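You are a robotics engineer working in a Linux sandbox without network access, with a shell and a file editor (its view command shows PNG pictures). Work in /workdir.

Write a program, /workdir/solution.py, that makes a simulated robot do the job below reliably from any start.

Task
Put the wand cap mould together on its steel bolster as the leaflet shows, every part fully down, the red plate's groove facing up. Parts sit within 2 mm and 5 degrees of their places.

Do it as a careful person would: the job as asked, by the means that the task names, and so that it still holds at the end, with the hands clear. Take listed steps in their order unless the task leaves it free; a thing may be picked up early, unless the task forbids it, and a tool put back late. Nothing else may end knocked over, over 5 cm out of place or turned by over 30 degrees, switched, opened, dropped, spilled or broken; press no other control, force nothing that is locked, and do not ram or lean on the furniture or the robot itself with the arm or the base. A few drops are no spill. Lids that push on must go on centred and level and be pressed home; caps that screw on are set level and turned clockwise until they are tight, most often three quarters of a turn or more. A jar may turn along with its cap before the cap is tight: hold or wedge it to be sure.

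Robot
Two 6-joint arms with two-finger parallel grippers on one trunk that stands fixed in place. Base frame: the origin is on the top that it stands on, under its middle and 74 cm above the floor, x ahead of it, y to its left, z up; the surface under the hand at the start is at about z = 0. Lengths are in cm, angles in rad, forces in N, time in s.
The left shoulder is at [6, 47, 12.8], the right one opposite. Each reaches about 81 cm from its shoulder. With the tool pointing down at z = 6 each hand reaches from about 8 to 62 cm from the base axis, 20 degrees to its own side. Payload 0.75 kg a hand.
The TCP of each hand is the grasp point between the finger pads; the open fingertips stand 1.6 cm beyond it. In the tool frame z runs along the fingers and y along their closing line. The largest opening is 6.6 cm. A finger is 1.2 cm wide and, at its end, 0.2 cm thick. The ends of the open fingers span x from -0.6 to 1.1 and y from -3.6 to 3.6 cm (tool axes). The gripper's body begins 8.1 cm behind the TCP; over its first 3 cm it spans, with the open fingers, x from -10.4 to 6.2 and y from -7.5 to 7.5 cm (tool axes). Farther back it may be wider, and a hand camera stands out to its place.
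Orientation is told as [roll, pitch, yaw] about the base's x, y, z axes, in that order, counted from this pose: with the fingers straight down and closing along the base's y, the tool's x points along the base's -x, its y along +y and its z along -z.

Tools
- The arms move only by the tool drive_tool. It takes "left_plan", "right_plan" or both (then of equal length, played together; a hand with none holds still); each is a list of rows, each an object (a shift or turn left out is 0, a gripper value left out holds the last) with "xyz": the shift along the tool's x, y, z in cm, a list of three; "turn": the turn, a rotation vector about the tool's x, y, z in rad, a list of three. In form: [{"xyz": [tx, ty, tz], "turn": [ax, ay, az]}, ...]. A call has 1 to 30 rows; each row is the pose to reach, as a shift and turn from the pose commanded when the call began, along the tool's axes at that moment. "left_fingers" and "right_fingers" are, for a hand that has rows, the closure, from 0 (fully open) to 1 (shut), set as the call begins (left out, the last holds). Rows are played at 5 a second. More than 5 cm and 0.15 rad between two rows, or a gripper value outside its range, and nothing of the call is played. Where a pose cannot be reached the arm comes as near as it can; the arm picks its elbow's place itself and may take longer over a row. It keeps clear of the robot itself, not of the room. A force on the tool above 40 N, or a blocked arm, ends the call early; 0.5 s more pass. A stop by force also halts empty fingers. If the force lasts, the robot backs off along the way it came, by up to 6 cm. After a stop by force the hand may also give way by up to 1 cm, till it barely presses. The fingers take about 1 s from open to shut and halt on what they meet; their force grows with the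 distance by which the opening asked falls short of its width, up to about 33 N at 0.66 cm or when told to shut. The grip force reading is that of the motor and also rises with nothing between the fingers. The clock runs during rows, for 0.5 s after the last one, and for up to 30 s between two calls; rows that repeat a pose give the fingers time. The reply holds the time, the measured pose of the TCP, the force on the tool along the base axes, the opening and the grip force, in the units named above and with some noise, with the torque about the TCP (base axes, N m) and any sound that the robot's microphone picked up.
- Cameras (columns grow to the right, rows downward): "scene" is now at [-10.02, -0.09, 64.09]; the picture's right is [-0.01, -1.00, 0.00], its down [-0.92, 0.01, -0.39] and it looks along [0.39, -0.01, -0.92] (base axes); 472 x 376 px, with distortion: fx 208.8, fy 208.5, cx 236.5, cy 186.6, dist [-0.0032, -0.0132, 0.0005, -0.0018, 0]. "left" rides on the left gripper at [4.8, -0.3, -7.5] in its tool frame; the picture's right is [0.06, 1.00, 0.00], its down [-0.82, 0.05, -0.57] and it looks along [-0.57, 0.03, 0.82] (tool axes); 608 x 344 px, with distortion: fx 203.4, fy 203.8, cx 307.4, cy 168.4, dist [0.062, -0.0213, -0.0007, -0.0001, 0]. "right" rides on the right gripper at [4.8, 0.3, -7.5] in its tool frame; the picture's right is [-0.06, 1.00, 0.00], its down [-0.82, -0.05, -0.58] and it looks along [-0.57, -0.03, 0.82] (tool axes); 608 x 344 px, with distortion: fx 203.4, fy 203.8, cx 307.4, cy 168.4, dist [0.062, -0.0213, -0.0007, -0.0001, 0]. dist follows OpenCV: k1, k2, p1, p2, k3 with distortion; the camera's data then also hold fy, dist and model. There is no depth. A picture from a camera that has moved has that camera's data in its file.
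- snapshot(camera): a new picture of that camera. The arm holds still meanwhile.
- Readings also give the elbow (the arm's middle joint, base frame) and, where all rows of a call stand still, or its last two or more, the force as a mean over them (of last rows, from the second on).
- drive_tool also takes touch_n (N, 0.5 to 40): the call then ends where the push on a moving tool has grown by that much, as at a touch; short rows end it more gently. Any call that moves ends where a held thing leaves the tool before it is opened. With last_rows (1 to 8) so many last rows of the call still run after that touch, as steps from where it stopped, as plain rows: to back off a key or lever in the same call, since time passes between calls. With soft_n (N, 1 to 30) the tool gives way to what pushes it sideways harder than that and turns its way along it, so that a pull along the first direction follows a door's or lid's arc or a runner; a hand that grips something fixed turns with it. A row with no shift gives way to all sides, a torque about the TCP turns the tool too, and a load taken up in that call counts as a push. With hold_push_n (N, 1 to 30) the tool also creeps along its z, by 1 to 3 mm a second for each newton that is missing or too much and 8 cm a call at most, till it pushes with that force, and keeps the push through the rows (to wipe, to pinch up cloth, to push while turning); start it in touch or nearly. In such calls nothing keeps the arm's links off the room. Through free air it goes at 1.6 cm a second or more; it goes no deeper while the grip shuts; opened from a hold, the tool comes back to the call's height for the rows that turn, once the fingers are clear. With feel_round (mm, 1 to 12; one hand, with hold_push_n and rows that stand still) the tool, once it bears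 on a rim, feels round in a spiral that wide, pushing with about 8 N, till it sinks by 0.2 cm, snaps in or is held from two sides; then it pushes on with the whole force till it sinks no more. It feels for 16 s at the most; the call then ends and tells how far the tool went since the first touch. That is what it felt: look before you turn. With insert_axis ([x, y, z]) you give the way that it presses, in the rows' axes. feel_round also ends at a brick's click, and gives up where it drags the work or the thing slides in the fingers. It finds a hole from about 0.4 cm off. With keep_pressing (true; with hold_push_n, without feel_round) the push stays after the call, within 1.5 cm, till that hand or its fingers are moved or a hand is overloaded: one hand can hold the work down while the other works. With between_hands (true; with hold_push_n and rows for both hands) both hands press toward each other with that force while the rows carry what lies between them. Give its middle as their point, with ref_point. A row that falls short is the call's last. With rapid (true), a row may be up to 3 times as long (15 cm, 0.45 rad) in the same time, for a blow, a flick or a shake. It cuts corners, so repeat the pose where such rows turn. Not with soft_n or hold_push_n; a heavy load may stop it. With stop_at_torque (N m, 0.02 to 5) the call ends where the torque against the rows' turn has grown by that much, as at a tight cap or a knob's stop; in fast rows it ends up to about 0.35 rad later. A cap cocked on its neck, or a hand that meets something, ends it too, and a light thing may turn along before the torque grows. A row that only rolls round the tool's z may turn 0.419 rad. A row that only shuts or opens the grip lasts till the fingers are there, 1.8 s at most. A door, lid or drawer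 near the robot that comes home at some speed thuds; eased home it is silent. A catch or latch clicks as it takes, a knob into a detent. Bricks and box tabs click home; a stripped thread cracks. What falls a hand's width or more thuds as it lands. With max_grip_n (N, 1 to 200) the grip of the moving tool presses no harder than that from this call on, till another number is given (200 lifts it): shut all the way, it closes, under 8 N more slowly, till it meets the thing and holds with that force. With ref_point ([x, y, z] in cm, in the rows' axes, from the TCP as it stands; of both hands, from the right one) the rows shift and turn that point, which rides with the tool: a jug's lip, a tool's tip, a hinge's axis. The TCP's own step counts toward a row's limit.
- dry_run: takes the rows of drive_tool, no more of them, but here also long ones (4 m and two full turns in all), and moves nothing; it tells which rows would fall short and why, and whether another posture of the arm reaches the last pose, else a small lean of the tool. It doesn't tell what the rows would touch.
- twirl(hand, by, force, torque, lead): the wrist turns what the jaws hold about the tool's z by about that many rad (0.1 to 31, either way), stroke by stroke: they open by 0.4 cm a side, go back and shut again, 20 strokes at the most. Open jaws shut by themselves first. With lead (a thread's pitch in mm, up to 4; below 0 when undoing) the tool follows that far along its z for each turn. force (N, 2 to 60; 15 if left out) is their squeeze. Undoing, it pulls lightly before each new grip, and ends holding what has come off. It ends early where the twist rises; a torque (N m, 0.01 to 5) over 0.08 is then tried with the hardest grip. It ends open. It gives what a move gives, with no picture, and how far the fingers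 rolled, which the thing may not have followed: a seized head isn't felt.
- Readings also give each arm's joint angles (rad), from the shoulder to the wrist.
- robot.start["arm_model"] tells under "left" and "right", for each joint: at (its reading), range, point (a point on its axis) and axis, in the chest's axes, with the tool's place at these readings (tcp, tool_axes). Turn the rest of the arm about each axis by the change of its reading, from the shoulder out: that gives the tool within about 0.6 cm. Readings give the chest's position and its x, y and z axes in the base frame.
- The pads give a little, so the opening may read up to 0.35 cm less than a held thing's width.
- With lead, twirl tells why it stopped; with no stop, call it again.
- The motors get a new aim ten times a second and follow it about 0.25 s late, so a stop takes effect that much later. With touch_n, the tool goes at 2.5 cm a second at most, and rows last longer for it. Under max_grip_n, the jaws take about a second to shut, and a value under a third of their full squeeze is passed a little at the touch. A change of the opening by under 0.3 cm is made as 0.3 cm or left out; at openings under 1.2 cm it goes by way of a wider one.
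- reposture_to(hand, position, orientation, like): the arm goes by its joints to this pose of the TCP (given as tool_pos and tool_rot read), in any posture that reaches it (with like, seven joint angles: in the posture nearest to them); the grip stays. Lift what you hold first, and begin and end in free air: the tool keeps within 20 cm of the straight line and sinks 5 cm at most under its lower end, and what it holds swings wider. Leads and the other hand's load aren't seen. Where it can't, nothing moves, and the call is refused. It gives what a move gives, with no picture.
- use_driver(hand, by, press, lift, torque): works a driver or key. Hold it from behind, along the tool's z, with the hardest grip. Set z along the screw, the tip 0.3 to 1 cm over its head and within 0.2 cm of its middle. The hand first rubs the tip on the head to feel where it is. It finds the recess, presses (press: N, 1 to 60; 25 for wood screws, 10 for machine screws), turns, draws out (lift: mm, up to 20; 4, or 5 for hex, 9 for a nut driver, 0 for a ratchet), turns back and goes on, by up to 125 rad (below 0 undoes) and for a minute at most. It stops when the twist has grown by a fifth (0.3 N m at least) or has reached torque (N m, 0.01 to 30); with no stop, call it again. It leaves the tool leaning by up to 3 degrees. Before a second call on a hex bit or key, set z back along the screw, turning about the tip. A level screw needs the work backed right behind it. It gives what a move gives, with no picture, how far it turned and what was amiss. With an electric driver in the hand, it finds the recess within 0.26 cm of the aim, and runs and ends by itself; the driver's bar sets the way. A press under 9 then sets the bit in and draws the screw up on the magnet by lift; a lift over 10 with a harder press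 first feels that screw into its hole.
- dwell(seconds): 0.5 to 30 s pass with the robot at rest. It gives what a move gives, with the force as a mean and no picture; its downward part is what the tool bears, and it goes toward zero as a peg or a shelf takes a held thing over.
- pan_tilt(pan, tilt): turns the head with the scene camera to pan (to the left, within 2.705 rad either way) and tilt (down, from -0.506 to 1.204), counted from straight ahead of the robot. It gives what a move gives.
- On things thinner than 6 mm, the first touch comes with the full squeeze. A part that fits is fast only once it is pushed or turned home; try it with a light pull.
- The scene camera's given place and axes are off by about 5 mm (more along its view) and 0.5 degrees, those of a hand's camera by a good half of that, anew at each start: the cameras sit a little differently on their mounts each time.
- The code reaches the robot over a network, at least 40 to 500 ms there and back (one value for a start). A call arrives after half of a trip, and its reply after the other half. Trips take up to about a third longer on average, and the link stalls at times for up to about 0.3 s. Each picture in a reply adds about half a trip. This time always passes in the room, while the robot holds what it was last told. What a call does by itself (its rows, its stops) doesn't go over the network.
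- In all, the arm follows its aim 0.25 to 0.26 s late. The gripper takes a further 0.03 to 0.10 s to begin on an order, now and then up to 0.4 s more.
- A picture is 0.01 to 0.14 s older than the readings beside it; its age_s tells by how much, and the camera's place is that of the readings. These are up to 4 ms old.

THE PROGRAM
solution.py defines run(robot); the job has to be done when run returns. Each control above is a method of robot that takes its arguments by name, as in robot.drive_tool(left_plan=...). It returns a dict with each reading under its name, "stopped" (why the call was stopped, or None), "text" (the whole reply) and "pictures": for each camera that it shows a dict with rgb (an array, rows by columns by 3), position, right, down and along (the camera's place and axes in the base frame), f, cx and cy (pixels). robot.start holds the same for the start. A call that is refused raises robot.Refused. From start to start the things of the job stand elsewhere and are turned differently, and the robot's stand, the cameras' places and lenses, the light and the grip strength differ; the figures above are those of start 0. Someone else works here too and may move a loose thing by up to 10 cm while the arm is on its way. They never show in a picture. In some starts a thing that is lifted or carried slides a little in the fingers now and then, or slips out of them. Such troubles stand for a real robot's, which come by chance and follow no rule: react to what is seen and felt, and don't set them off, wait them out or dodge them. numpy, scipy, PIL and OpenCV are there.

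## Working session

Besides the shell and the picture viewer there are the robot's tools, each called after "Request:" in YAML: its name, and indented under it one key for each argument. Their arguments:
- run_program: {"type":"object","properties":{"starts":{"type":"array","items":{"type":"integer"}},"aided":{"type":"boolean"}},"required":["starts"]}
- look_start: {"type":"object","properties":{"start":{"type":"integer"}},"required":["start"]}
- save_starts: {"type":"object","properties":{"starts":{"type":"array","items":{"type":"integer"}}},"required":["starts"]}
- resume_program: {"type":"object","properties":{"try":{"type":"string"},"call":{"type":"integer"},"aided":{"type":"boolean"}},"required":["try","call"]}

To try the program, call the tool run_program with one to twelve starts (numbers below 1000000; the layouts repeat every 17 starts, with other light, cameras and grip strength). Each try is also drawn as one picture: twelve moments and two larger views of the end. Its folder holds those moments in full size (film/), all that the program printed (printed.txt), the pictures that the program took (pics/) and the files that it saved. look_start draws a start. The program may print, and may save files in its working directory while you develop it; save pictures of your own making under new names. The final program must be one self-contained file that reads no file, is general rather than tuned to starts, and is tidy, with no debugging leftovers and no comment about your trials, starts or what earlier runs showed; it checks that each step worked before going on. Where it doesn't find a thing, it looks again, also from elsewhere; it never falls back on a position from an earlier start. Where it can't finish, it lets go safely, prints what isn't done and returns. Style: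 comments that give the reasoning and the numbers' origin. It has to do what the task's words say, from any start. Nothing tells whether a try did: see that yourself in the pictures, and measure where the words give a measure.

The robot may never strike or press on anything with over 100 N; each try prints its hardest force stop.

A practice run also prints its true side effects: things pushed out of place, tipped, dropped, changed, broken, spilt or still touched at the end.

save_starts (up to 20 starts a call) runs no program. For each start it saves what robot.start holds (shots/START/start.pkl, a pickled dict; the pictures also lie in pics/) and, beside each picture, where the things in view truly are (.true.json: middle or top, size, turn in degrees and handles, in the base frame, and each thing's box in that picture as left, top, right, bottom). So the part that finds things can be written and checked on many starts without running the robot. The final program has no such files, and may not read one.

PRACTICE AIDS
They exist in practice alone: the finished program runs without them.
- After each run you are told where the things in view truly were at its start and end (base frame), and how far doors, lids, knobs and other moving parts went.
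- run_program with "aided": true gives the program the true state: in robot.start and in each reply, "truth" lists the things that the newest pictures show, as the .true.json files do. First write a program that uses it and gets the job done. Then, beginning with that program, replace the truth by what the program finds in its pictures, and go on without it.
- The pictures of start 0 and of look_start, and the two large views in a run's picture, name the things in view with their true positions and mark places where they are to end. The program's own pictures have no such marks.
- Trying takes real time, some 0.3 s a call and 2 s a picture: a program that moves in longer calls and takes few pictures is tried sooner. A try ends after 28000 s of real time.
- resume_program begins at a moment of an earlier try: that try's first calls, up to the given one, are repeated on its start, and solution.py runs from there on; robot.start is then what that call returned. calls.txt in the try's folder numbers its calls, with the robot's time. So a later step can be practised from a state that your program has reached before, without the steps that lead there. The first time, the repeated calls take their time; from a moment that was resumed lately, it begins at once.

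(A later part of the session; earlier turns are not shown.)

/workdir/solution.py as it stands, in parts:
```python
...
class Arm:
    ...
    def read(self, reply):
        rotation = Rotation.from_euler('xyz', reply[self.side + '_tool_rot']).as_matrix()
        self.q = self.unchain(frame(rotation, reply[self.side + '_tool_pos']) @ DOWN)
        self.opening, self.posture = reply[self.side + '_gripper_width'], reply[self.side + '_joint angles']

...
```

```bash
cd /workdir; sed -n 1,300p src/p7_job.py
```

```text
# ----------------------------------------------------------------------------------------------
# The job
# ----------------------------------------------------------------------------------------------

TRIES = 10          # for each step of the leaflet
PUSHES = 6          # for centring the top parts
CENTRED = 0.11      # the task's 0.2, less twice the error of measuring it


class Seat:
    """Where a part belongs on the bolster, and the heights of the rims that it must pass."""

    def __init__(self, shape, x, z, gates):
        self.shape, self.place = shape, shift(x, 0, z)
        self.thing = None                       # the part, once it is home
        self.gates = [gate - z for gate in gates]
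        self.rise = self.gates[0] + 1.8         # the part takes its last look from this far above
        self.wide = shape.width > 4             # the plates and the ring

    def is_down(self, sits):
        """A picture tells the height to about 3 mm.  A part that is caught rests on a rim 1.2 cm
        or more above its seat, or is cocked, which lifts its middle by 0.6 cm or more."""
        return length(sits[:2, 3]) < 0.35 and -0.8 < sits[2, 3] < 0.45

    def is_home(self, sits):
        """A cocked plate leans by 4 degrees or more, the ring by 16."""
        return self.is_down(sits) and tilt_of(sits) < (10 if self.shape.round else 2.5) * DEG

    def is_entered(self, sits):
        """Whether it has passed the last rim, so that a push takes it home; the ring, on one side."""
        if self.shape is RING:
            return sits[2, 3] < self.gates[-1] - 0.25 and length(sits[:2, 3]) < 0.6 and tilt_of(sits) < 30 * DEG
        return self.shape is BUSH or sits[2, 3] < self.gates[-1] - 0.6 and length(sits[:2, 3]) < 0.35 and tilt_of(sits) < 10 * DEG


def leaflet():
    """The steps in the leaflet's order.  The bolster's holes go down to 0.8, so the pillars
    end at 7.8 and the pins at 5.3; the plates' tops follow from their thicknesses."""
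    return ([Seat(PILLAR, x, 0.8, [2.4]) for x in POSTS] + [Seat(PIN, x, 0.8, [2.4]) for x in CORES]
            + [Seat(GOLD, 0, 2.4, [7.8, 5.3]), Seat(SILVER, 0, 3.4, [7.8, 5.3])]
            + [Seat(BUSH, x, 3.4, [7.8, 5.6]) for x in POSTS]
            + [Seat(RED, 0, 5.6, [7.8]), Seat(BLUE, 0, 6.6, [7.8]), Seat(SPRUE, 0, 6.7, [8.0]), Seat(RING, 0, 8.0, [9.5])])


def shows_groove(view, pose):
    """Whether the red plate's top has the runner: a line along its middle, which is a tenth or
    more darker than the faces beside it."""
    def brightness(y):
        points = moved(pose, line((-3.5, y, RED.height), (3.5, y, RED.height))[:, :3])
        return view.sample(view.log, view.pixels(points)[None])[0, :, 0]

    return min(np.median(brightness(y) - (brightness(y - 0.5) + brightness(y + 0.5)) / 2) for y in np.arange(-0.3, 0.31, 0.05)) < -0.04


class Job(Finder):
    def __init__(self, robot):
        super().__init__(robot)
        self.seats = leaflet()
        self.astray = math.inf      # how far the top parts were last measured to be off the middle

    def place_of(self, seat):
        return self.bolster.pose @ seat.place

    def filled(self):
        return [seat for seat in self.seats if seat.thing]

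    def loose(self, shape):
        placed = [seat.thing for seat in self.seats]
        return [thing for thing in self.things if thing.shape is shape and thing not in placed]

    # Watching the mould

    def landmarks(self, view, carried):
        """The parts of the mould by which to find it in this view, and what may hide them.  The
        plates hide most of the bolster, so the topmost one is fitted with it.  The top plate has
        2 mm of play, and the last parts sit on it: for them it counts alone."""
        seats = [seat for seat in self.filled() if not seat.shape.round][-1:]
        seats = [seat for seat in seats if len(view.edges(seat.shape, seat.thing.pose, self.bodies(seat.thing) + carried)) > 25]
        placed = [(seat.shape, seat.place) for seat in seats]
        if not seats or seats[0].shape is not BLUE:
            placed.append((BOLSTER, np.eye(4)))
        return Stack(placed), self.bodies(self.bolster, *(seat.thing for seat in seats)) + carried

    def see_mould(self, view, carried=()):
        """The mould's pose as this very picture has it, whatever error the calibration has left;
        None if it is plainly not there."""
        (stack, others), expected = self.landmarks(view, list(carried)), self.bolster.pose
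        # The plates under the top one can make it seem wider, and so nearer, than it is.
        depth = 0.04 if stack.parts[0][0] is BLUE else 0.15
        found = fit([view], stack, expected, spread([0.15, 0.15, depth, 0.005, 0.005, 0.006]), others)
        # It may have been nudged, or moved; only a clearly better match of many edges is believed.
        for play, reach, angles in (0.5, 12, [0]), (2, 45, range(-12, 13, 3)):
            if found.support < 0.65 and found.count > 80:
                wide = search(view, stack, expected, spread([play, play, 0.1, 0.005, 0.005, 0.05 * play]), others,
                              reach, [turn('z', angle * DEG) for angle in angles])
                found = wide if wide.support > max(0.7, found.support + 0.2) and wide.count > 80 else found
        miss = step_of(inverse(expected) @ found.pose)
        note('fit', 'mould', 'bolster', found.pose, found.support, miss, found.count)
        if found.support < 0.55:
            return None if found.support < 0.4 and found.count > 80 else expected
        if found.count > 80 and (length(miss[:2]) > 0.5 or abs(miss[5]) > 1.5 * DEG):
            self.move_mould(found.pose)
        return found.pose

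    def move_mould(self, pose):
        self.bolster.pose = lying_at(*pose[:2, 3], 0, yaw_of(pose))
        self.calibration.forget(self.bolster)
        for seat in self.filled():
            self.calibration.forget(seat.thing)
            seat.thing.pose = self.place_of(seat)

    def find_mould(self):
        """Looks for the mould with the scene camera, by its topmost slab."""
        shape, place = ([(BOLSTER, np.eye(4))] + [(seat.shape, seat.place) for seat in self.filled() if not seat.shape.round])[-1]
        mould, known = [self.bolster] + [seat.thing for seat in self.filled()], self.things
        self.park()
        self.things = [thing for thing in known if thing not in mould]
        self.scan_table([shape], [place[2, 3]])
        found, self.things, self.bolster.sure = [thing.pose for thing in self.things if thing not in known], known, True
        # That camera is good to 2 cm.  The mould looks the same when turned by half a turn.
        if found and length((found[0] - self.bolster.pose)[:2, 3]) > 2:
            self.move_mould(max((found[0], found[0] @ turn('z', math.pi)), key=lambda T: T[:3, 0] @ self.bolster.pose[:3, 0]))

    def see_seat(self, views, seat, thing):
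        """How the part sits at its seat, as its pose there; None if it is not to be seen."""
        shape, goal = seat.shape, self.place_of(seat)
        # The plate in which a bush lies flush must not be taken to hide it.
        others = [(solid, shift(z=-0.2) @ pose) for solid, pose in self.bodies(thing)]
        likenesses = [view.likeness(shape.tone) for view in views]

        def colour(pose):
            face = moved(pose, shape.face)
            seen = np.concatenate([view.sample(likeness, view.pixels(face)[None])[0, view.visible(face, others)]
                                   for view, likeness in zip(views, likenesses)])
            return seen.mean() if len(seen) else 0.0

        if shape is BUSH:       # sunk in, it has no edges of its own: what counts is how high its brass reaches
            heights = np.arange(0, seat.gates[-1] + 0.4, 0.3)
            colours = np.array([colour(goal @ shift(z=z)) for z in heights])
            note('fit', 'seat', shape.name, goal, colours.max(), np.zeros(6), colours)
            return shift(z=heights[colours > 0.7 * colours.max()].max()) if colours.max() > 0.1 else None
        # One picture cannot tell a shift from a rise, so it is only asked about the seat's own axis.
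        play, lean, reaches = (0.1, 0.05, (4, 3, 2, 1.5)) if len(views) == 1 else (0.5, 0.3, (8, 5, 3, 2, 1.5))
        leans = [np.eye(4)] + [turn(axis, angle * DEG) for axis in ('xy' if shape is RING else 'y' * (not shape.round))
                               for angle in ((-16, 16) if shape.round else (-4, 4))]
        stiffness = spread([play, play, 2, lean if shape.round else 0.01, lean, 0.2 * play])      # a plate cocks lengthways
        fits = [fit(views, shape, goal, stiffness, others, reaches, goal @ shift(z=z) @ start)
                for z in np.arange(0, seat.gates[0] + 0.7, 0.4) for start in leans]
        found = max(fits, key=lambda f: f.support * min(1, f.count / 30))
        note('fit', 'seat', shape.name, found.pose, found.support, step_of(inverse(goal) @ found.pose), colour(found.pose))
        return inverse(goal) @ found.pose if found.support > 0.55 and found.count > 20 and colour(found.pose) > 0.03 else None

    def look_round(self, seat, ends_first=False):
        """Yields views of the seat from up to three sides, each put right by the mould that it shows."""
        arm, top, seen = max(self.arms, key=self.in_the_way), moved(self.place_of(seat), (0, 0, seat.shape.height)), False
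        across = self.bolster.pose[:2, 1] * -np.sign(self.bolster.pose[0, 1])
        along = across[::-1] * (arm.mirror, -arm.mirror)
        around = np.vstack([moved(self.bolster.pose, BOLSTER.outer)] + [top] * 12)
        for bearing in (along, -along, across) if ends_first else (across, -across, along):
            self.travel(arm, self.vantage(arm, top, 19 if seat.wide else 14, 33 * DEG, bearing, around))
            view = arm.look()
            mould = self.see_mould(view)
            if mould is not None:
                view.shift_by(self.bolster.pose @ inverse(mould))
                seen = True
                yield view
        if not seen:
            self.bolster.sure = False
            raise Trouble('the mould is not where it was')

    def inspect(self, seat, thing):
        """How the part sits at its seat, or None.  It takes more views while it does not seem home."""
        views = []
        for view in self.look_round(seat):
            views.append(view)
            sits = self.see_seat(views, seat, thing)
            if sits is not None and seat.is_home(sits) and len(views) > seat.wide:
                break
        return sits

    def check(self, seat):
        """Sees whether a part that was last known to be at the seat is home, and presses it down if
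        need be.  Else the part is noted as it stands, or as missing."""
        near = [thing for thing in self.loose(seat.shape) if length((thing.pose - self.place_of(seat))[:2, 3]) < 3]
        if not near and seat.shape in self.missing() and self.last_seen is not None:
            if length((self.last_seen - self.place_of(seat)[:3, 3])[:2]) < 3:       # it may have fallen in
                near, self.last_seen = [Thing(seat.shape, self.place_of(seat))], None
                self.things += near
        if not near:
            return
        thing = near[0]
        for spare in (2, 1, 0):
            sits = self.inspect(seat, thing)
            if sits is None:
                return self.lose(thing)
            if seat.is_home(sits) or seat.is_down(sits) and not spare:
                seat.thing, thing.pose = thing, self.place_of(seat)
                return
            thing.pose = self.place_of(seat) @ sits
            if not spare or not seat.is_entered(sits):
                return
            self.press(max(self.arms, key=self.in_the_way), seat, thing)

    def offsets(self, views, seats):
        """How far these seated parts lie off their places, along the base's x and y, to about 0.4 mm.
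        The errors of the cameras are solved for along with them, by the bolster."""
        parts = [(seat.thing, seat.place) for seat in seats] + [(self.bolster, np.eye(4))]
        play, errors = np.array([0.3, 0.3, 0.03]), [0.2] * 3 + [0.005] * 3
        H = np.diag(np.concatenate([errors] * len(views) + [play] * len(seats) + [0.001 * play]) ** -2)
        g, first = np.zeros(len(H)), 6 * len(views)
        for (k, view), (n, (part, place)) in itertools.product(enumerate(views), enumerate(parts)):
            found = fit([view], Stack([(part.shape, place)]), self.bolster.pose, spread(errors), self.bodies(part))
            J = np.eye(6, len(H), 6 * k)
            J[[0, 1, 5], first + 3 * n + np.arange(3)] = 1
            H += J.T @ found.information @ J
            g += J.T @ (found.information + spread(errors)) @ step_of(inverse(self.bolster.pose) @ found.pose)
        return np.linalg.solve(H, g)[first:-3].reshape(-1, 3)[:, :2] @ self.bolster.pose[:2, :2].T

    # Picking up

    def pick(self, thing, goal, rise):
        """Lifts the thing in a grip by which it can be put at the goal, and returns the arm that holds it."""
        shape = thing.shape
        for _ in range(4):
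            plan = self.transfer(thing, goal, rise)
            if plan is None:
                raise Trouble(f'no grip takes the {shape.name} where it has to go')
            (arm, hold), planned = plan, thing.pose
            note('plan', shape.name, arm.side, planned, hold)
            self.travel(arm, shift(z=HOVER) @ planned @ hold)
            view = self.relocate(arm, thing)
            # A round part's turn about its own axis means nothing.
            change = step_of(inverse(planned) @ thing.pose)
            if length(change * (1, 1, 1, 8, 8, 8 * (not shape.round))) < 0.7:
                break
        if shape is RED and not shows_groove(view, thing.pose):
            raise Trouble('the red plate shows no groove on top')
        arm.set_fingers(opening_for(shape))
        self.reach_down(arm, thing.pose @ hold)
        before = thing.pose
        self.relocate(arm, thing)
        if tilt_of(inverse(before) @ thing.pose) > 20 * DEG:
            raise Trouble(f'the {shape.name} does not lie as it seemed to')
        if length((thing.pose - before)[:2, 3]) > 0.15:
            arm.move(shift(z=0.8) @ arm.tool(), 0.4)
            self.reach_down(arm, thing.pose @ hold)
        arm.set_fingers(0)
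        note('shut', shape.name, arm.opening)
        if abs(arm.opening + 0.1 - shape.width) > 0.3:
            arm.set_fingers(opening_for(shape))
            self.lose(thing)
            raise Trouble(f'the fingers did not close on the {shape.name}')
        arm.take(thing)
        arm.load = shape.mass
        arm.move(shift(z=3.5) @ arm.tool(), 0.5, free=False)
        if not arm.holds():
            raise Trouble(f'the {shape.name} has slipped out of the fingers')
        if clearance(moved(arm.tool() @ arm.grip, shape.skin), self.bodies()) < 0.3:        # it is still on a pillar
            self.lift_clear(arm, arm.tool())
        return arm

    def reach_down(self, arm, tool):
        """Brings the open hand down to its grip, in ever shorter steps that keep it in line.  If it
        does not get on, the fingertips may already be on the mat, so less is asked of it."""
        if arm.tool()[2, 3] - tool[2, 3] > 2.8:
            arm.move(shift(z=2.2) @ tool)
        before, stalls = math.inf, 0
        for _ in range(10):
            miss = (arm.tool() - tool)[:3, 3]
            stalls, before = stalls + (0.1 < miss[2] > before - 0.04), miss[2]
            if miss[2] < 0.1 + 0.08 * stalls and length(miss[:2]) < 0.08 + 0.03 * stalls:
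                break
            arm.step_down(shift(z=max(0, miss[2] - np.clip(0.5 * miss[2], 0.25, 0.7))) @ tool)
        note('reached', miss)

    # Putting down

    def lower(self, arm, grip, goal, gates, end):
        """Lowers the frame that sits at grip in the tool toward the goal, till it is at most end
        above it or does not get on.  Before each gate it waits till it is in line.  Returns the
        height that is left."""
        waits, stalls, wanted, before, bias, firmness = 0, 0, None, math.inf, np.zeros(2), arm.firmness()
        least_step = min(0.3, 7 / firmness)
        for _ in range(50):
            miss = (arm.tool() @ grip - goal)[:3, 3]
            height, astray = miss[2], length(miss[:2])
            behind = 0 if wanted is None else height - wanted
            stalls, before = (stalls + 1) * (behind > 0.67 * least_step and height > before - 0.05), height
            note('lower', miss, behind)
            # 8 N beyond the part's weight slide it down a chamfer, but seldom swing it in the fingers.
            if height < end or behind > max(0.2, (8 + 10 * arm.load) / firmness):
                break
            gap = min([height - gate for gate in gates if height > gate - 0.4], default=height - end + 0.5)
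            step = np.clip(0.5 * (gap - 0.2), least_step, 0.9)
            if 0.05 < gap < 0.55 and astray > 0.08 and waits < 4:
                step, waits = 0.04, waits + 1
            free = height - step > max(gates) - 0.1 and stalls < 2
            if not free:
```

```bash
cd /workdir; sed -n 300,571p src/p7_job.py
```

```text
            if not free:
                bias = np.clip(bias - 0.4 * miss[:2], -0.25, 0.25)
            wanted = height - step if free or wanted is None else min(height, wanted) - step
            arm.step_down(shift(*bias, wanted) @ goal @ inverse(grip), free)
        return height

    def let_go(self, arm, pose):
        """Opens the fingers and lifts them off the thing, which is then taken to be at pose."""
        thing, tool = arm.held, arm.tool()
        arm.held, arm.grip, arm.load, thing.pose = None, None, 0.0, pose
        arm.follow([arm.q + (0, 0.001, 0, 0, 0, 0)], free=False)        # takes the push off
        arm.set_fingers(min(OPEN, thing.shape.width + 0.9))
        self.lift_clear(arm, tool)

    def lift_clear(self, arm, tool):
        """Lifts the hand straight up from the given pose, with what it holds, above all that stands
        near it.  Only there does an empty hand open wide."""
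        low = moved(tool, PINCH) if arm.held is None else (tool @ arm.grip)[:3, 3]
        bodies = [moved(pose, solid.corners) for solid, pose in self.bodies()]
        top = max([P[:, 2].max() for P in bodies if length(P.mean(0)[:2] - low[:2]) < 8], default=0)
        if low[2] < top + 2.5:
            arm.move(shift(z=max(3.0, top + 2.5 - low[2])) @ tool, 0.6, free=arm.held is None)
        if arm.held is None and arm.opening < OPEN - 0.1:
            arm.set_fingers(OPEN)

    def lookout(self, arm, hover):
        """A tool pose beside the hover over a seat.  From there the camera sees a held plate beside
        the mould, and a small part against the bare mat, where no hole can be taken for it."""
        options, bodies = [], self.bodies() + self.screens + ROBOT
        for along, across in itertools.product((0, -5, 5), (-10.5, -8, 8, 10.5)):
            tool = shift(*self.bolster.pose[:3, :3] @ (along, across, 0.7)) @ hover
            q = arm.angles_for(tool)
            if leeway(q) > 0.02 and clearance(self.hand_points(arm, q, arm.opening, arm.grip, arm.held.shape), bodies) > 1.5:
                view, carried = arm.preview(q), arm.carried(q)
                stack, others = self.landmarks(view, carried)
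                clutter = view.silhouette(bodies)[view.silhouette(carried)].mean()
                shown = min(150, len(view.edges(stack, self.bolster.pose, others)))
                way = math.hypot(along, across) + 0.3 * length((tool - arm.tool())[:2, 3])
                options.append((0.04 * way + (4 * clutter - shown / 400 if arm.held.shape.round else clutter - shown / 50), tool))
        return min(options, key=lambda option: option[0])[1] if options else hover

    def aim_at(self, arm, view):
        """The mould's pose in a picture that is taken past the held part."""
        mould = self.see_mould(view, arm.carried())
        if mould is None:
            self.bolster.sure = False
            raise Trouble('the mould is not where it was')
        return mould

    def insert(self, arm, seat):
        """Brings the held part over its seat and lowers it in.  After two misses it tries beside."""
        shape, thing, gates, up = seat.shape, arm.held, seat.gates, shift(z=seat.rise)
        for offset in [(0, 0), (0, 0), (0.13, 0), (-0.13, 0), (0, 0.13), (0, -0.13)]:
            put = self.puts(arm, thing, arm.grip, self.place_of(seat), seat.rise, 0.0)
            if put is None:
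                break
            place = inverse(self.bolster.pose) @ put[1]
            self.travel(arm, self.lookout(arm, up @ put[1] @ inverse(arm.grip)))
            view = arm.look()
            arm.grip = self.see_grip(arm, view)
            mould = self.aim_at(arm, view)
            self.travel(arm, up @ mould @ place @ inverse(arm.grip))
            if shape.round:         # unlike a plate, it leaves the mould in sight from here
                mould = self.aim_at(arm, arm.look())
            goal = shift(*offset) @ mould @ place
            tips = moved(goal @ inverse(arm.grip), FINGER_TIP[:2])[:, 2].min()
            end = max(0.1, goal[2, 3] + shape.sunk + 0.3 - tips)
            height = self.lower(arm, arm.grip, goal, gates, end)
            # The hand also gets down if a caught part swings away in the fingers.
            sits = inverse(goal) @ arm.tool() @ self.see_grip(arm, arm.look())
            note('lowered', shape.name, height, end, gates, sits)
            straight = height < max(gates[-1] - 0.9, end + 0.3) and tilt_of(sits) < (15 if shape.round else 7) * DEG
            # A cocked ring jams on the sprue bush and would lift it out, so it is left to be pressed.
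            if straight or shape is RING and height < gates[-1] - 0.55:
                self.let_go(arm, self.place_of(seat))
                if shape is BUSH:       # it is too light to settle by itself between pillar and plate
                    self.press(arm, seat, thing)
                return
            arm.jolted = True
            arm.move(up @ goal @ inverse(arm.grip), 0.5, free=False)
        self.set_aside(arm)
        raise Trouble(f'the {shape.name} did not go in, and was put down to be gripped anew')

    def press(self, arm, seat, thing):
        """Presses the part home with the fingertips: astride the pillar on a bush, apart on a
        plate's higher end, and shut on the ring's higher side or on the top of the others."""
        shape, sits, options = seat.shape, inverse(self.place_of(seat)) @ thing.pose, []
        opening = 1.4 if shape is BUSH else 0.0 if shape.round else 3.4
        spot = -1.9 * unit(sits[:2, 2]) * (shape is RING) if shape.round else np.array([math.copysign(5.3, -sits[0, 2]), 0])
        goal = self.place_of(seat) @ shift(*spot, shape.height)
        proud = goal[2, 3] + sits[2, 3] - spot @ sits[:2, 2]
        for around, lean in itertools.product(range(0, 360, 15 if shape.round else 180), (-4, -14, 8, -25, 20)):
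            tips = moved(tool_at(0, 0, 0, 0, lean * DEG), FINGER_TIP[:2])
            corner = np.average(FINGER_TIP[:2], axis=0, weights=np.exp(-tips[:, 2] / 0.1)) * (1, 0, 1)
            hold = tool_at(0, 0, 0, around * DEG, lean * DEG) @ shift(*-corner)
            cost = self.reach_cost(arm, thing, shift(z=0.4) @ goal @ hold, opening + 0.6, 4.0)
            if cost is not None:
                options.append((cost + abs(lean) / 30 + 0.3 * np.abs(arm.angles_for(goal @ hold) - arm.q).max(), hold))
        if not options:
            raise Trouble(f'the hand cannot get at the {shape.name} to press it')
        hold = min(options, key=lambda option: option[0])[1]
        gate = max(proud, 7.8 * (shape is BUSH)) - goal[2, 3]
        self.travel(arm, shift(z=gate + 2) @ goal @ hold)
        mould = self.see_mould(arm.look())
        goal = goal if mould is None else mould @ inverse(self.bolster.pose) @ goal
        arm.set_fingers(opening)
        height = self.lower(arm, inverse(hold), goal, [gate], -0.6)
        note('pressed', shape.name, height, arm.opening)
        thing.pose = self.place_of(seat)
        self.lift_clear(arm, goal @ hold)

    def centre(self):
        """Pins and pillars keep the lower plates within 0.16 of the middle.  But the plays of the top
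        plate, the sprue bush and the ring add up to more than the task allows.  So the plate and the
        ring are measured, and the ring is pushed back: ever farther, while the plate does not follow."""
        top, ring = self.seats[-3], self.seats[-1]
        for pushes in range(PUSHES + 1):
            plate_off, ring_off = self.offsets(list(itertools.islice(self.look_round(ring, True), 2)), [top, ring])
            note('offset', 'ring', np.r_[ring_off, plate_off])
            self.astray = max(length(plate_off), length(ring_off))
            if self.astray < CENTRED + 0.01 * pushes or pushes == PUSHES:
                return
            drag = 0.5 * (1 + pushes) if length(plate_off) > CENTRED else 0.3
            self.push(ring.thing, -ring_off - drag * plate_off)
            ring.thing.pose = self.place_of(ring)

    def push(self, ring, way):
        """Moves the seated ring by that much.  The joints stick and jump by as much, so the hand
        stands still, a little beyond the goal, and one closing finger does the pushing."""
        distance, heading, options = min(length(way), 0.55), unit(way), []
        for arm, side, lean in itertools.product(self.arms, (-90, 90), (8, -4, 20, -15)):
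            hold = hand_hold(RING, math.atan2(way[1], way[0]) + side * DEG, lean * DEG)
            hold = shift(*heading * min(distance + 0.25, 0.6), 0.15) @ hold
            cost = self.reach_cost(arm, ring, shift(*ring.pose[:3, 3]) @ hold, OPEN, HOVER)
            if cost is not None:
                options.append((cost + abs(lean - 8) / 40 - 0.3 * self.in_the_way(arm), arm, hold))
        if not options:
            raise Trouble('the hand cannot get at the ring to centre it')
        arm, hold = min(options, key=lambda option: option[0])[1:]
        self.travel(arm, shift(*ring.pose[:3, 3] + (0, 0, HOVER)) @ hold)
        self.relocate(arm, ring)
        self.reach_down(arm, shift(*ring.pose[:3, 3]) @ hold)
        self.relocate(arm, ring)
        tool = arm.tool()
        beyond = (moved(tool, PINCH) - moved(ring.pose, (0, 0, RING.height)))[:2] @ heading - distance
        arm.set_fingers(RING.width + 2 * max(beyond, 0))
        note('pushed', way, beyond, arm.opening, (arm.tool() - tool)[:3, 3])
        arm.set_fingers(OPEN)
        self.lift_clear(arm, tool)

    def set_down(self, arm, goal):
        put = self.puts(arm, arm.held, arm.grip, goal, HOVER, 0.0)
        if put is None:
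            raise Trouble(f'the {arm.held.shape.name} cannot be set down as it is held')
        self.travel(arm, shift(z=HOVER) @ put[1] @ inverse(arm.grip))
        arm.grip = self.see_grip(arm, arm.look())
        self.lower(arm, arm.grip, put[1], [0.0], -0.4)
        self.let_go(arm, put[1])

    def rests_for(self, thing):
        """Poses in which the thing can be left on the mat: upright first, then lying."""
        shape, spots = thing.shape, self.free_spots(thing)
        yield from (shift(x, y) for x, y in spots)
        if shape.round and shape is not RING:
            for (x, y), (attitude, foot) in itertools.product(spots[:4], shape.rests[1][::len(shape.rests[1]) // 8]):
                yield shift(x, y) @ attitude

    def set_aside(self, arm):
        """Puts the held thing on a free place of the mat."""
        for goal in self.rests_for(arm.held):
            if self.puts(arm, arm.held, arm.grip, goal, HOVER):
                return self.set_down(arm, goal)
        raise Trouble(f'there is no place to put the {arm.held.shape.name} down')

    def make_handy(self, thing):
        """Moves a part that cannot go straight to its seat: onto its foot if a grip allows that,
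        else to a place where it lies so that one does."""
        for goal in self.rests_for(thing):
            if not self.transfer(thing, goal, HOVER):
                continue
            before, thing.pose = thing.pose, goal
            helps = is_level(goal) or self.transfer(thing, shift(*goal[:2, 3]), HOVER)
            thing.pose = before
            if helps:
                return self.set_down(self.pick(thing, goal, HOVER), goal)
        # Something may have been seen wrongly, so all that lies loose round it is looked for anew.
        near = [other for shape in KIT for other in self.loose(shape) if length(other.middle() - thing.middle()) < 10]
        for other in sorted(near, key=lambda other: other is thing):
            self.lose(other)
        raise Trouble(f'the {thing.shape.name} cannot be gripped as it lies')

    # The steps

    def fetch(self, seat):
        """Picks up a part for the seat, and returns the arm that holds it."""
        if self.last_seen is not None or not self.loose(seat.shape):
            self.find_missing()
            self.last_seen = None
        if not self.loose(seat.shape):
            raise Trouble(f'no {seat.shape.name} is to be found')
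        thing = min(self.loose(seat.shape), key=lambda t: length((t.pose - self.place_of(seat))[:2, 3]))
        for _ in range(2):
            if tilt_of(thing.pose) > 50 * DEG or not self.transfer(thing, self.place_of(seat), seat.rise):
                self.make_handy(thing)
        return self.pick(thing, self.place_of(seat), seat.rise)

    def recover(self):
        """Takes the hands out of a trouble, and finds out what they still hold."""
        for arm in filter(self.in_the_way, self.arms):
            thing = arm.held
            arm.set_fingers(0 if thing else min(OPEN, arm.opening + 0.9))       # nothing is lifted unawares
            if thing and not arm.holds():
                self.let_go(arm, arm.tool() @ arm.grip)
                self.lose(thing)
            else:
                self.lift_clear(arm, arm.tool())
            arm.anchor()
        if not self.bolster.sure:
            self.find_mould()

    def mount(self, seat):
        """Does one step of the leaflet, and says whether it is done."""
        troubled, self.finds = False, []
        if not self.missing():      # else the older overview helps to find what was lost
            self.overview = None
        for spare in range(TRIES, -1, -1):
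            try:
                if troubled:
                    self.recover()
                seat.thing, troubled, self.overview = None, False, self.overview or self.glance()
                arm = next((arm for arm in self.arms if arm.held), None)
                if arm is None:
                    self.check(seat)
                if seat.thing and seat.shape is RING:
                    self.centre()
                if seat.thing or not spare:
                    break
                self.insert(arm or self.fetch(seat), seat)
            except (Trouble, self.robot.Refused) as trouble:
                troubled = True
                note('trouble', str(trouble))
                print(f'{seat.shape.name}: {trouble}')
        return seat.thing is not None

    def finish(self):
        """Leaves nothing in the hands, and takes them clear of the table."""
        self.recover()
        for arm in self.arms:
            if arm.held:
                try:
                    self.set_aside(arm)
                except Trouble:
                    self.recover()
            if arm.held:
                pose = arm.tool() @ arm.grip
                self.lower(arm, arm.grip, shift(z=-pose[2, 3]) @ pose, [0.0], -0.4)
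                self.let_go(arm, arm.tool() @ arm.grip)
        self.park()

    def run(self):
        try:
            self.survey()
            all(self.mount(seat) for seat in self.seats)
            self.finish()
        except (Trouble, self.robot.Refused) as trouble:
            print(f'Stopped: {trouble}')
        undone = [seat.shape.name for seat in self.seats if not seat.thing] or ['centring the top parts'] * (self.astray > 0.2)
        print('Not done: ' + ', '.join(undone) if undone else 'The mould is assembled.')


def run(robot):
    Job(robot).run()
```

```bash
cd /workdir; cat src/p3_arm.py
```

```text
# ----------------------------------------------------------------------------------------------
# The arms
# ----------------------------------------------------------------------------------------------

# Links and joint ranges as in robot.start["arm_model"]: waist, shoulder, elbow, forearm roll,
# wrist pitch, tool roll.  The upper arm is bent by BEND at the elbow.  The ranges leave room
# for the joints' lag and keep away from the stretched elbow and wrist; past a waist angle of
# 1.35, dry_run reports that the arm would meet the robot's body.
UPPER_ARM, FOREARM, HAND, BEND = 30.594, 30.0, 20.0, 0.1974
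LOWEST = np.array([-1.3, -1.6, 0.45, -2.4, 0.2, -3.0])
HIGHEST = np.array([1.335, 1.18, 2.95, 2.4, 2.15, 3.0])
DOWN = frame(np.diag([-1.0, 1.0, -1.0]))        # the tool's axes at roll = pitch = yaw = 0

# The joints are springs with friction.  Measured from commands against readings: stiffness in
# N m / rad, half the dead band in rad, and how far the arm's own weight pulls each joint, in rad
# for each kg m that it bears.
STIFFNESS = np.array([100, 115, 200, 33, 67, 60])
DEAD_BAND = np.array([0.003, 0.010, 0.007, 0.003, 0.004, 0.004])
DEAD_BAND_GROWTH = np.array([0, 0.013, 0.002, 0, 0, 0])
DROOP = np.array([0, 0.032, 0, 0.05, 0.05, 0])
# How far each kind of error may be expected to go: the joints' zeros (rad), the give of shoulder,
# elbow and wrist that the motors do not see (rad / kg m), the arm's foot, and the camera's mount.
ERROR_SIZES = np.array([0.04] * 6 + [0.03, 0.06, 0.2] + [0.3] * 3 + [0.01] * 3 + [0.03] * 3 + [0.004] * 3)


def tool_at(x, y, z, yaw=0.0, lean=0.0):
    """A tool pose; a positive lean puts the wrist toward the hand camera's side."""
    return lying_at(x, y, z, yaw) @ turn('y', -lean) @ DOWN


def leeway(q):
    """How far the joints are from the nearest end of their ranges."""
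    return min((q - LOWEST).min(), (HIGHEST - q).min())


def twists_about(T):
    """The six small motions along and about the axes of T, as rows (velocity at the origin, spin)."""
    axes = T[:3, :3].T
    return np.block([[axes, np.zeros((3, 3))], [np.cross(T[:3, 3], axes), axes]])


class Arm:
    """One arm: its kinematics, its calibration, and a driver that makes up for the joints' lag."""

    def __init__(self, robot, side):
        self.robot, self.side = robot, side
        self.mirror = -1 if side == 'left' else 1
        self.shoulder = shift(6, -47 * self.mirror, 12.8)
        self.errors = np.zeros(len(ERROR_SIZES))
        self.load = 0.0
        self.held, self.grip = None, None       # the thing in the fingers and its pose in the tool frame
        self.jolted = False                     # whether that thing was pressed on a rim
        self.read(robot.start)
        self.picture = picture = robot.start['pictures'][side]
        self.told_mount = inverse(self.chain(self.q)[-1]) @ camera_pose(picture)
        self.mount = self.told_mount
        self.find_mount(picture)
        # For each joint: the estimated offset of its command and its dead band, and their covariance.
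        self.slack = np.c_[np.zeros(6), DEAD_BAND]
        self.doubt = np.array([np.diag([0.005, 0.002]) ** 2] * 6)
        self.heading = np.zeros(6)
        self.aim = self.q + 0.6 * self.lag(self.q, self.heading)       # friction holds part of the droop

    def find_mount(self, picture):
        """The camera sits some millimetres off its nominal place; the open fingers show by how much."""
        found = search(View(picture, self.told_mount), FingerEdges(), np.eye(4), spread([0.3] * 3 + [0.003] * 3, self.told_mount),
                       (), 22, [shift(z=z) for z in (-0.5, 0, 0.5)])
        self.mount_found = found.support > 0.85
        if self.mount_found:
            self.mount = inverse(found.pose) @ self.told_mount

    # Kinematics

    def chain(self, q):
        """The frames of the six joints and of the tool, for ideal links."""
        waist = self.shoulder @ turn('z', self.mirror * q[0])
        upper = waist @ turn('y', q[1] + BEND)
        elbow = upper @ shift(z=UPPER_ARM) @ turn('y', q[2] - BEND)
        forearm = elbow @ shift(z=FOREARM) @ turn('z', self.mirror * q[3])
        wrist = forearm @ turn('y', q[4])
        tool = wrist @ shift(z=HAND) @ turn('z', self.mirror * q[5])
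        return waist, upper, elbow, forearm, wrist, tool

    def unchain(self, tool):
        """The joint angles that put the ideal tool there, or as near as the stretched arm gets."""
        x, y, z = tool[:3, 3] - tool[:3, 2] * HAND - self.shoulder[:3, 3]
        cosine = (x * x + y * y + z * z - UPPER_ARM ** 2 - FOREARM ** 2) / (2 * UPPER_ARM * FOREARM)
        waist, knee = math.atan2(y, x), math.acos(min(1.0, max(-1.0, cosine)))
        upper = math.atan2(math.hypot(x, y), z) - math.atan2(FOREARM * math.sin(knee), UPPER_ARM + FOREARM * math.cos(knee))
        M = (turn('z', waist) @ turn('y', upper + knee))[:3, :3].T @ tool[:3, :3]
        return np.array([self.mirror * waist, upper - BEND, knee + BEND, self.mirror * math.atan2(M[1, 2], M[0, 2]),
                         math.acos(min(1.0, max(-1.0, M[2, 2]))), self.mirror * math.atan2(M[2, 1], -M[2, 0])])

    def moments(self, q, load):
        """The kg m that gravity puts on each joint: of the arm's own weight, and of the load."""
        upper, fore = math.sin(q[1] + BEND), math.sin(q[1] + q[2])
        hand = fore * math.cos(q[4]) + math.cos(q[1] + q[2]) * math.sin(q[4]) * math.cos(q[3])
        roll, pitch = fore * math.sin(q[4]) * -math.sin(q[3]), hand
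        own = np.array([0, 0.63 * upper + 0.35 * fore + 0.09 * hand, 0.35 * fore + 0.09 * hand, 0.09 * roll, 0.09 * pitch, 0])
        return own, load * np.array([0, 0.31 * upper + 0.3 * fore + 0.21 * hand, 0.3 * fore + 0.21 * hand, 0.21 * roll, 0.21 * pitch, 0])

    def true_angles(self, q, load):
        angles = q + self.errors[:6]
        angles[[1, 2, 4]] += self.errors[6:9] * sum(self.moments(q, load))[[1, 2, 4]]
        return angles

    def foot(self):
        return self.shoulder @ motion(self.errors[9:15]) @ inverse(self.shoulder)

    def tool(self, q=None):
        """Where the tool truly is at these readings."""
        return self.foot() @ self.chain(self.true_angles(self.q if q is None else q, self.load))[-1]

    def angles_for(self, tool, load=None):
        """The readings at which the tool truly is there."""
        load = self.load if load is None else load
        q = wanted = self.unchain(inverse(self.foot()) @ tool)
        for _ in range(2):
            q = q + wanted - self.true_angles(q, load)
        return q

    def joint_twists(self, frames):
        spins = np.array([T[:3, k] for T, k in zip(frames, (2, 1, 1, 2, 1, 2))])
        spins[[0, 3, 5]] *= self.mirror
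        return np.c_[np.cross([T[:3, 3] for T in frames], spins), spins]

    def firmness(self):
        """The N with which a blocked tool presses for each cm that it is commanded further down:
        about 10 over the mould, but 50 near the shoulder.  The 2.2 is from the force readings."""
        frames = self.chain(self.q)
        twists = self.joint_twists(frames)
        levers = (twists[:, :3] + np.cross(twists[:, 3:], frames[-1][:3, 3])) / 100
        return 2.2 * np.linalg.inv(levers.T @ (levers / STIFFNESS[:, None]))[2, 2] / 100

    def camera(self, q, load):
        """Where the camera truly is, and the twist that each of the errors gives it."""
        frames = self.foot() @ self.chain(self.true_angles(q, load))
        tips = frames[-1] @ shift(z=TIP)
        joints = self.joint_twists(frames)
        give = joints[[1, 2, 4]] * sum(self.moments(q, load))[[1, 2, 4], None]
        pose = tips @ motion(self.errors[15:]) @ shift(z=-TIP) @ self.mount
        return pose, np.vstack([joints, give, twists_about(self.shoulder), twists_about(tips)])

    def look(self):
        picture = self.robot.snapshot(camera=self.side)['pictures'][self.side]
        if not self.mount_found and self.opening > OPEN - 0.05:
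            self.find_mount(picture)
        self.q = self.unchain(camera_pose(picture) @ inverse(self.told_mount))
        return self.view_of(picture)

    def view_of(self, picture):
        note('look', self.side, self.q, self.load, self.opening, self.errors.copy(), self.mount)
        return View(picture, self.camera(self.q, self.load)[0], finger_bodies(self.tool(), self.opening))

    def preview(self, q):
        """The view that the hand would have at these readings; only its geometry counts."""
        return View(self.picture, self.camera(q, self.load)[0], finger_bodies(self.tool(q), self.opening))

    # Driving

    def read(self, reply):
        rotation = Rotation.from_euler('xyz', reply[self.side + '_tool_rot']).as_matrix()
        self.q = self.unchain(frame(rotation, reply[self.side + '_tool_pos']) @ DOWN)
        self.opening, self.posture = reply[self.side + '_gripper_width'], reply[self.side + '_joint angles']

    def lag(self, q, heading):
        """How far the command has to lead each joint at q to move it along its heading."""
        own, load = self.moments(q, self.load)
        band = self.slack[:, 1] + DEAD_BAND_GROWTH * np.abs(own + load)
        return self.slack[:, 0] + heading * band - DROOP * own - 9.8 * load / STIFFNESS

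    def plan_of(self, aims):
        back = inverse(self.chain(self.aim)[-1])
        rows, spin = [], np.zeros(3)
        for aim in aims:
            step = step_of(back @ self.chain(aim)[-1])
            # Past half a turn the rotation vector has to grow on rather than flip.
            spin = min(step[3:], step[3:] - 2 * math.pi * unit(step[3:]), key=lambda v: length(v - spin))
            rows.append({'xyz': step[:3].tolist(), 'turn': spin.tolist()})
        return {self.side + '_plan': rows}

    def can_follow(self, path):
        """Asks the robot whether the path keeps clear of its own body and its other arm."""
        path = [path[k] for k in np.unique(np.linspace(0, len(path) - 1, 24).round().astype(int))]
        reply = self.robot.dry_run(**self.plan_of([q + self.lag(q, 0) for q in path]))
        return not any('fall short' in key for key in reply)

    def send(self, aims, **options):
        """Plays the commanded joint angles as rows, in steps of under 5 cm and 0.15 rad."""
        rows, last = [], self.aim
        for aim in aims:
            step = step_of(inverse(self.chain(last)[-1]) @ self.chain(aim)[-1])
            count = int(max(length(step[:3]) / 4.5, length(step[3:]) / 0.13)) + 1
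            rows += list(np.linspace(last, aim, count + 1)[1:])
            last = aim
        for k in range(0, len(rows), 22):       # 22 rows turn by less than half a turn
            reply = self.robot.drive_tool(**self.plan_of(rows[k:k + 22]), **options)
            self.read(reply)
            self.aim = rows[k:k + 22][-1]
            short = [str(reply[key]) for key in reply if 'out of reach' in key]
            if reply['stopped'] or short:
                # The robot has dropped the rest of the rows and commands about where it stands.
                self.aim, self.heading = self.q.copy(), np.zeros(6)
                self.doubt[:, 0, 0] += 0.005 ** 2
                raise Trouble(f"the {self.side} arm was stopped: {reply['stopped'] or short[0]}")

    def anchor(self):
        """Rows count from the last command, which no reading tells.  Only reposture_to takes an
        absolute pose, so it is used, in free air and on the spot, to make that command known."""
        self.heading, self.slack[:, 0] = np.zeros(6), 0
        self.aim = self.q + self.lag(self.q, self.heading)
        pose = self.chain(self.aim)[-1] @ DOWN
        self.read(self.robot.reposture_to(hand=self.side, position=pose[:3, 3].tolist(), like=list(self.posture),
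                                          orientation=Rotation.from_matrix(pose[:3, :3]).as_euler('xyz').tolist()))
        self.doubt = np.array([np.diag([0.003, 0.002]) ** 2] * 6)

    def follow(self, path, free=True):
        """Takes the joints along a path of readings.  A joint that need not move keeps its command,
        so that friction holds it.  In free air, what a joint misses corrects the model of its lag."""
        start, at, aims = self.q, self.q, []
        used = np.zeros(6, bool)
        for goal in path:
            moves = np.abs(goal - at) > 0.0007
            heading = np.where(moves, np.sign(goal - at), self.heading)
            if not aims and (heading != self.heading).any():
                aims.append(np.where(moves, at + self.lag(at, 0.8 * heading), self.aim))    # takes up the slack
            self.heading, at, used = heading, np.where(moves, goal, at), used | moves
            aims.append(np.where(used, at + self.lag(at, heading), self.aim))
        self.send(aims + aims[-1:])
        note('follow', self.side, start, at, self.q, self.aim, self.heading, self.slack.copy(), self.load, free)
        travel = np.abs(self.q - start)
        for j in np.flatnonzero(used & free):
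            miss = at[j] - self.q[j] + 0.001 * self.heading[j] * (travel[j] < 0.0004)
            self.doubt[j] += np.diag([0.0007 ** 2 + min(0.01 * travel.max(), 0.003) ** 2, 0.0002 ** 2])
            H = np.array([1, self.heading[j]])
            gain = self.doubt[j] @ H / (H @ self.doubt[j] @ H + min(0.0015 + 0.02 * travel[j], 0.004) ** 2)
            self.slack[j] += gain * np.clip(miss, -0.015, 0.015)
            self.doubt[j] -= np.outer(gain, H @ self.doubt[j])

    def move(self, tool, pitch=1.0, free=True):
        """Takes the tool straight there, slowing down toward the end."""
        here = self.tool()
        step = step_of(inverse(here) @ tool)
        count = int(max(length(step[:3]) / pitch, length(step[3:]) / 0.05)) + 2
        shares = np.sin(np.linspace(0, math.pi / 2, count + 1)[1:])
        self.follow([self.angles_for(here @ motion(step * share)) for share in shares], free)

    def step_down(self, tool, free=True):
        """One short step.  The shoulder never goes back: crossing its dead band, which is worth
        2 cm at the tool, would upset the other joints."""
        q = self.angles_for(tool)
        if self.heading[1] > 0 and q[1] - self.q[1] > -0.012:
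            q[1] = max(q[1], self.q[1])
        self.follow([q], free)

    def take(self, thing):
        """Notes the thing as held.  The pads have centred it and turned it parallel to themselves."""
        grip = inverse(self.tool()) @ thing.pose
        across = unit(np.array([0, 1, 0]) - grip[1, 2] * grip[:3, 2]) if thing.shape.round else grip[:3, 1] * np.sign(grip[1, 1])
        grip = shift(*PINCH) @ motion(np.r_[0, 0, 0, np.cross(across, (0, 1, 0))]) @ shift(*-PINCH) @ grip
        self.held, self.grip, self.jolted = thing, shift(y=-grip[1, 3]) @ grip, False

    def carried(self, q=None):
        return [(solid, self.tool(q) @ self.grip) for solid in self.held.shape.solids] if self.held else []

    def holds(self):
        """The pads give, so the opening reads up to 0.35 cm less than the held thing's width."""
        return self.held is not None and self.opening > self.held.shape.width - 0.45

    def set_fingers(self, opening):
        rows = 3 + round(4 * abs(opening - self.opening) / OPEN)
        self.send([self.aim] * rows, **{self.side + '_fingers': float(np.clip(1 - opening / OPEN, 0, 1))})
```

```bash
cd /workdir; cat dev/build.py; python dev/build.py final; grep -n "note(" solution.py | head; wc -l solution.py; python -c "import ast;ast.parse(open('solution.py').read())"; cat dev/exp_drop.py; cat dev/an79.py; cat dev/an62.py; cat dev/rec.py
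```

```text
import sys,glob,re
mode=sys.argv[1]
parts=[open(f).read() for f in sorted(glob.glob('/workdir/src/p*.py'))]
s=''.join(parts)
if mode=='final':
    s=re.sub(r'^ *note\(.*\)\n','',s,flags=re.M)
else:
    for f in sys.argv[2:]: s+='\n\n'+open('/workdir/dev/'+f+'.py').read()
    s+=open('/workdir/dev/rec.py').read()
open('/workdir/solution.py','w').write(s.rstrip()+'\n'); compile(s,'solution.py','exec'); print(s.count('\n'),'lines')
2074 lines
2074 solution.py
_drive = Planner.drive
_dropped, _rng = [], []
_P = {PIN: 0.2, PILLAR: 0.3, BUSH: 0.3}
def _dropping(self, arm, goal):
    if not _rng:
        _rng.append(np.random.default_rng(int(self.robot.start['pictures']['scene']['rgb'].astype(int).sum()) % 99991))
    thing, rng = arm.held, _rng[0]
    if thing and length((arm.tool() - goal)[:3, 3]) > 8 and _dropped.count(thing.shape) < KIT[thing.shape] and not getattr(thing, 'tested', False):
        thing.tested = True
        if rng.random() < _P.get(thing.shape, 0.55):
            _dropped.append(thing.shape)
            for path in itertools.islice(self.routes(arm, goal), 3):
                if arm.can_follow(path):
                    k = max(1, int(len(path) * rng.uniform(0.2, 0.85)))
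                    arm.follow(path[:k])
                    arm.send([q + arm.lag(q, arm.heading) for q in path[k - 1:k + 4]],
                             **{arm.side + '_fingers': float(np.clip(1 - (thing.shape.width + 0.6) / OPEN, 0, 1))})
                    note('dropped', thing.shape.name, arm.tool() @ arm.grip)
                    arm.set_fingers(0)
                    raise Trouble('DROPPED ON PURPOSE')
    return _drive(self, arm, goal)
Planner.drive = _dropping
_mount = Job.mount
def _go_on(self, seat):
    if not _mount(self, seat):
        print('FAILED', seat.shape.name)
        note('failed', seat.shape.name)
        return seat.shape.round
    return True
Job.mount = _go_on
# drops: where the parts came to rest, and how long the recovery took
exec(open('/workdir/dev/lib.py').read())
exec(open('/workdir/dev/aid.py').read().split('def aided_survey')[0])
for run in sorted(r for r in os.listdir('/workdir/runs') if r.startswith(sys.argv[1])):
    log,notes=load(run)
    for n in notes:
        if n[1]=='trouble' and ('DROPPED' in n[2] or 'left the tool' in n[2] or 'slipped' in n[2]):
            name=[m for m in notes if m[1]=='plan' and m[0]<n[0]][-1][2]
            d=[m for m in notes if m[1]=='dropped' and n[0]-3<=m[0]<=n[0]]
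            end=next((m[0] for m in notes if m[0]>n[0] and m[1] in('lowered','failed')),len(log)-1)
            before={tuple(t['centre']) for i in range(max(0,n[0]-200),n[0]-6) for t in log[i][2].get('truth') or ()}
            T=[t for i in range(n[0]+1,end) for t in log[i][2].get('truth') or () if t['name'] in SHAPES and SHAPES[t['name']].name==name and tuple(t['centre']) not in before]
            print(run,n[0],name,'from',d[0][3][:3,3].round(0) if d else 'natural',(T[0]['centre'],T[0]['tilt'],T[0]['yaw']) if T else None,'calls',end-n[0],[m[2][4:40] for m in notes if m[1]=='trouble' and n[0]<m[0]<end][:3],flush=True)
# features of all guesses in all logged hunts
exec(open('/workdir/dev/lib.py').read())
exec(open('/workdir/dev/aid.py').read().split('def aided_survey')[0])
def episodes(log,notes,V):
    eps=[];cur=None;first=True
    for n in notes:
        if n[1]=='look':
            v=V[n[0]]
            if abs(v.tool[2,3]-17)<1.0 and abs(tilt_of(v.tool)/DEG-158)<2 and v.opening>6:
                if cur is None: cur=[]; eps.append((first,cur))
                cur.append(n[0])
        elif n[1] in('plan','trouble'):
            cur=None; first=first and n[1]!='plan'
    return [(f,e) for f,e in eps if len(e)>=2]
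def world(log,notes,V,ep):
    rb=_Rb(); rb.start=log[0][2]; F=Finder(rb); T={}
    for i in ep:
        for t in log[i][2].get('truth') or (): T[(t['name'],tuple(np.round(t['centre'])))]=t
    T=list(T.values()); cal={}
    for n in notes:
        if n[0]<=ep[-1] and n[1]=='fit' and n[2]=='cal' and n[5]>0.75: cal[n[3]]=n[4]
    B=[t for t in truth_of(log,ep[0]) if t['name']=='mould bolster'][0]; D=np.r_[cal['bolster'][:2,3]-B['centre'][:2],0]
    for t in T:
        sh=SHAPES.get(t['name'])
        if sh and not sh.round:
            P=shift(*D)@true_poses(t)[0]
            if sh.name in cal and length((cal[sh.name]-P)[:3,3])<1: P=cal[sh.name]
            F.things.append(Thing(sh,P))
    lf=[n for n in notes if n[1]=='scan' and n[2]=='leaflet']
    F.screens=[(LEAFLET_STAND,lf[-1][4]@inverse(LEAFLET_LEAN))]
    return F,T,D
if __name__=='__main__':
  for run in sys.argv[1:]:
    log,notes=load(run); V=views(log,notes); out=[]; later=0
    for first,ep in episodes(log,notes,V):
        later+=not first
        if later>3: break
        if first and not run.startswith('023'): continue
        ep=ep[:24]; F,T,D=world(log,notes,V,ep); A=[V[i] for i in ep]
        if first: want=[s for s in KIT if s.round]
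        else: want=[SH[[n for n in notes if n[1]=='plan' and n[0]<ep[0]][-1][2]]]
        if not want[0].round: continue
        F.missing=lambda: want
        for v in A:
            for th in F.slabs():
                for x,y in v.pixels(moved(th.pose,v.edges(th.shape,th.pose,F.bodies(th))[:,:3])): cv2.circle(v.explained,(round(x),round(y)),2,1,-1)
        G=[(k,g) for k,v in enumerate(A) for g in F.guesses(v,MAT)]
        others=F.bodies(*[t for t in F.things if t.shape is RACK])+F.screens+ROBOT; LK={}
        for k,(sh,P) in G:
            m=Thing(sh,P).middle(); t=min(T,key=lambda t:length(m-D-t['centre'])); d=length(m-D-t['centre'])
            rows=[]
            for j,v in enumerate(A):
                if length((v.pose-P)[:3,3])<SIGHT+2:
                    s=v.agreement(sh,P,others)
                    if s[1].sum()>0:
                        if (j,sh.name) not in LK: LK[j,sh.name]=v.likeness(sh.tone)
                        if (j,'mat') not in LK: LK[j,'mat']=v.likeness((0,0,0)); LK[j,'free']=~v.silhouette(v.fingers)
                        mask=v.silhouette([(s_,P) for s_ in sh.solids]).astype(np.uint8)
                        core=cv2.erode(mask,np.ones((5,5)))>0; around=(cv2.dilate(mask,np.ones((15,15)))-cv2.dilate(mask,np.ones((5,5))))>0
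                        core&=LK[j,'free']; around&=LK[j,'free']
                        c=[LK[j,key][z].sum()/(z.sum()+1.) for key in(sh.name,'mat') for z in(core,around)]
                        rows.append((j,s,c,unit((v.pose-P)[:3,3])))
            out.append(dict(run=run,first=first,ep=ep[0],k=k,view=ep[k],shape=sh.name,P=P,near=t['name'],d=d,tc=t['centre'],ttilt=t.get('tilt',0),rows=rows))
    pickle.dump(out,open(f'/tmp/g62_{run}.pkl','wb')); print(run,len(out),flush=True)


# ---- development harness (not part of the final program) ----
import pickle as _pk, time as _tm, traceback as _tb
class _Rec:
    def __init__(s, r):
        s._r = r; s.start = r.start; s.Refused = r.Refused; s.log = [('start', None, r.start)]
    def __getattr__(s, k):
        f = getattr(s._r, k)
        def g(**a):
            try:
                out = f(**a)
            except s.Refused as e:
                s.log.append((k, a, {'refused': str(e)})); raise
            s.log.append((k, a, out)); return out
        return g
_notes = []
_rec = None
def note(*a):
    _notes.append((len(_rec.log) - 1 if _rec else -1,) + a)
_run = run
def run(robot):
    global _rec
    _rec = _Rec(robot); t = _tm.time()
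    try:
        _run(_rec)
    except Exception:
        print(_tb.format_exc()[-900:])
    finally:
        _pk.dump((_rec.log, _notes), open('log.pkl', 'wb')); print('real %.0f s, cpu %.0f s' % (_tm.time() - t, _tm.process_time()))
```

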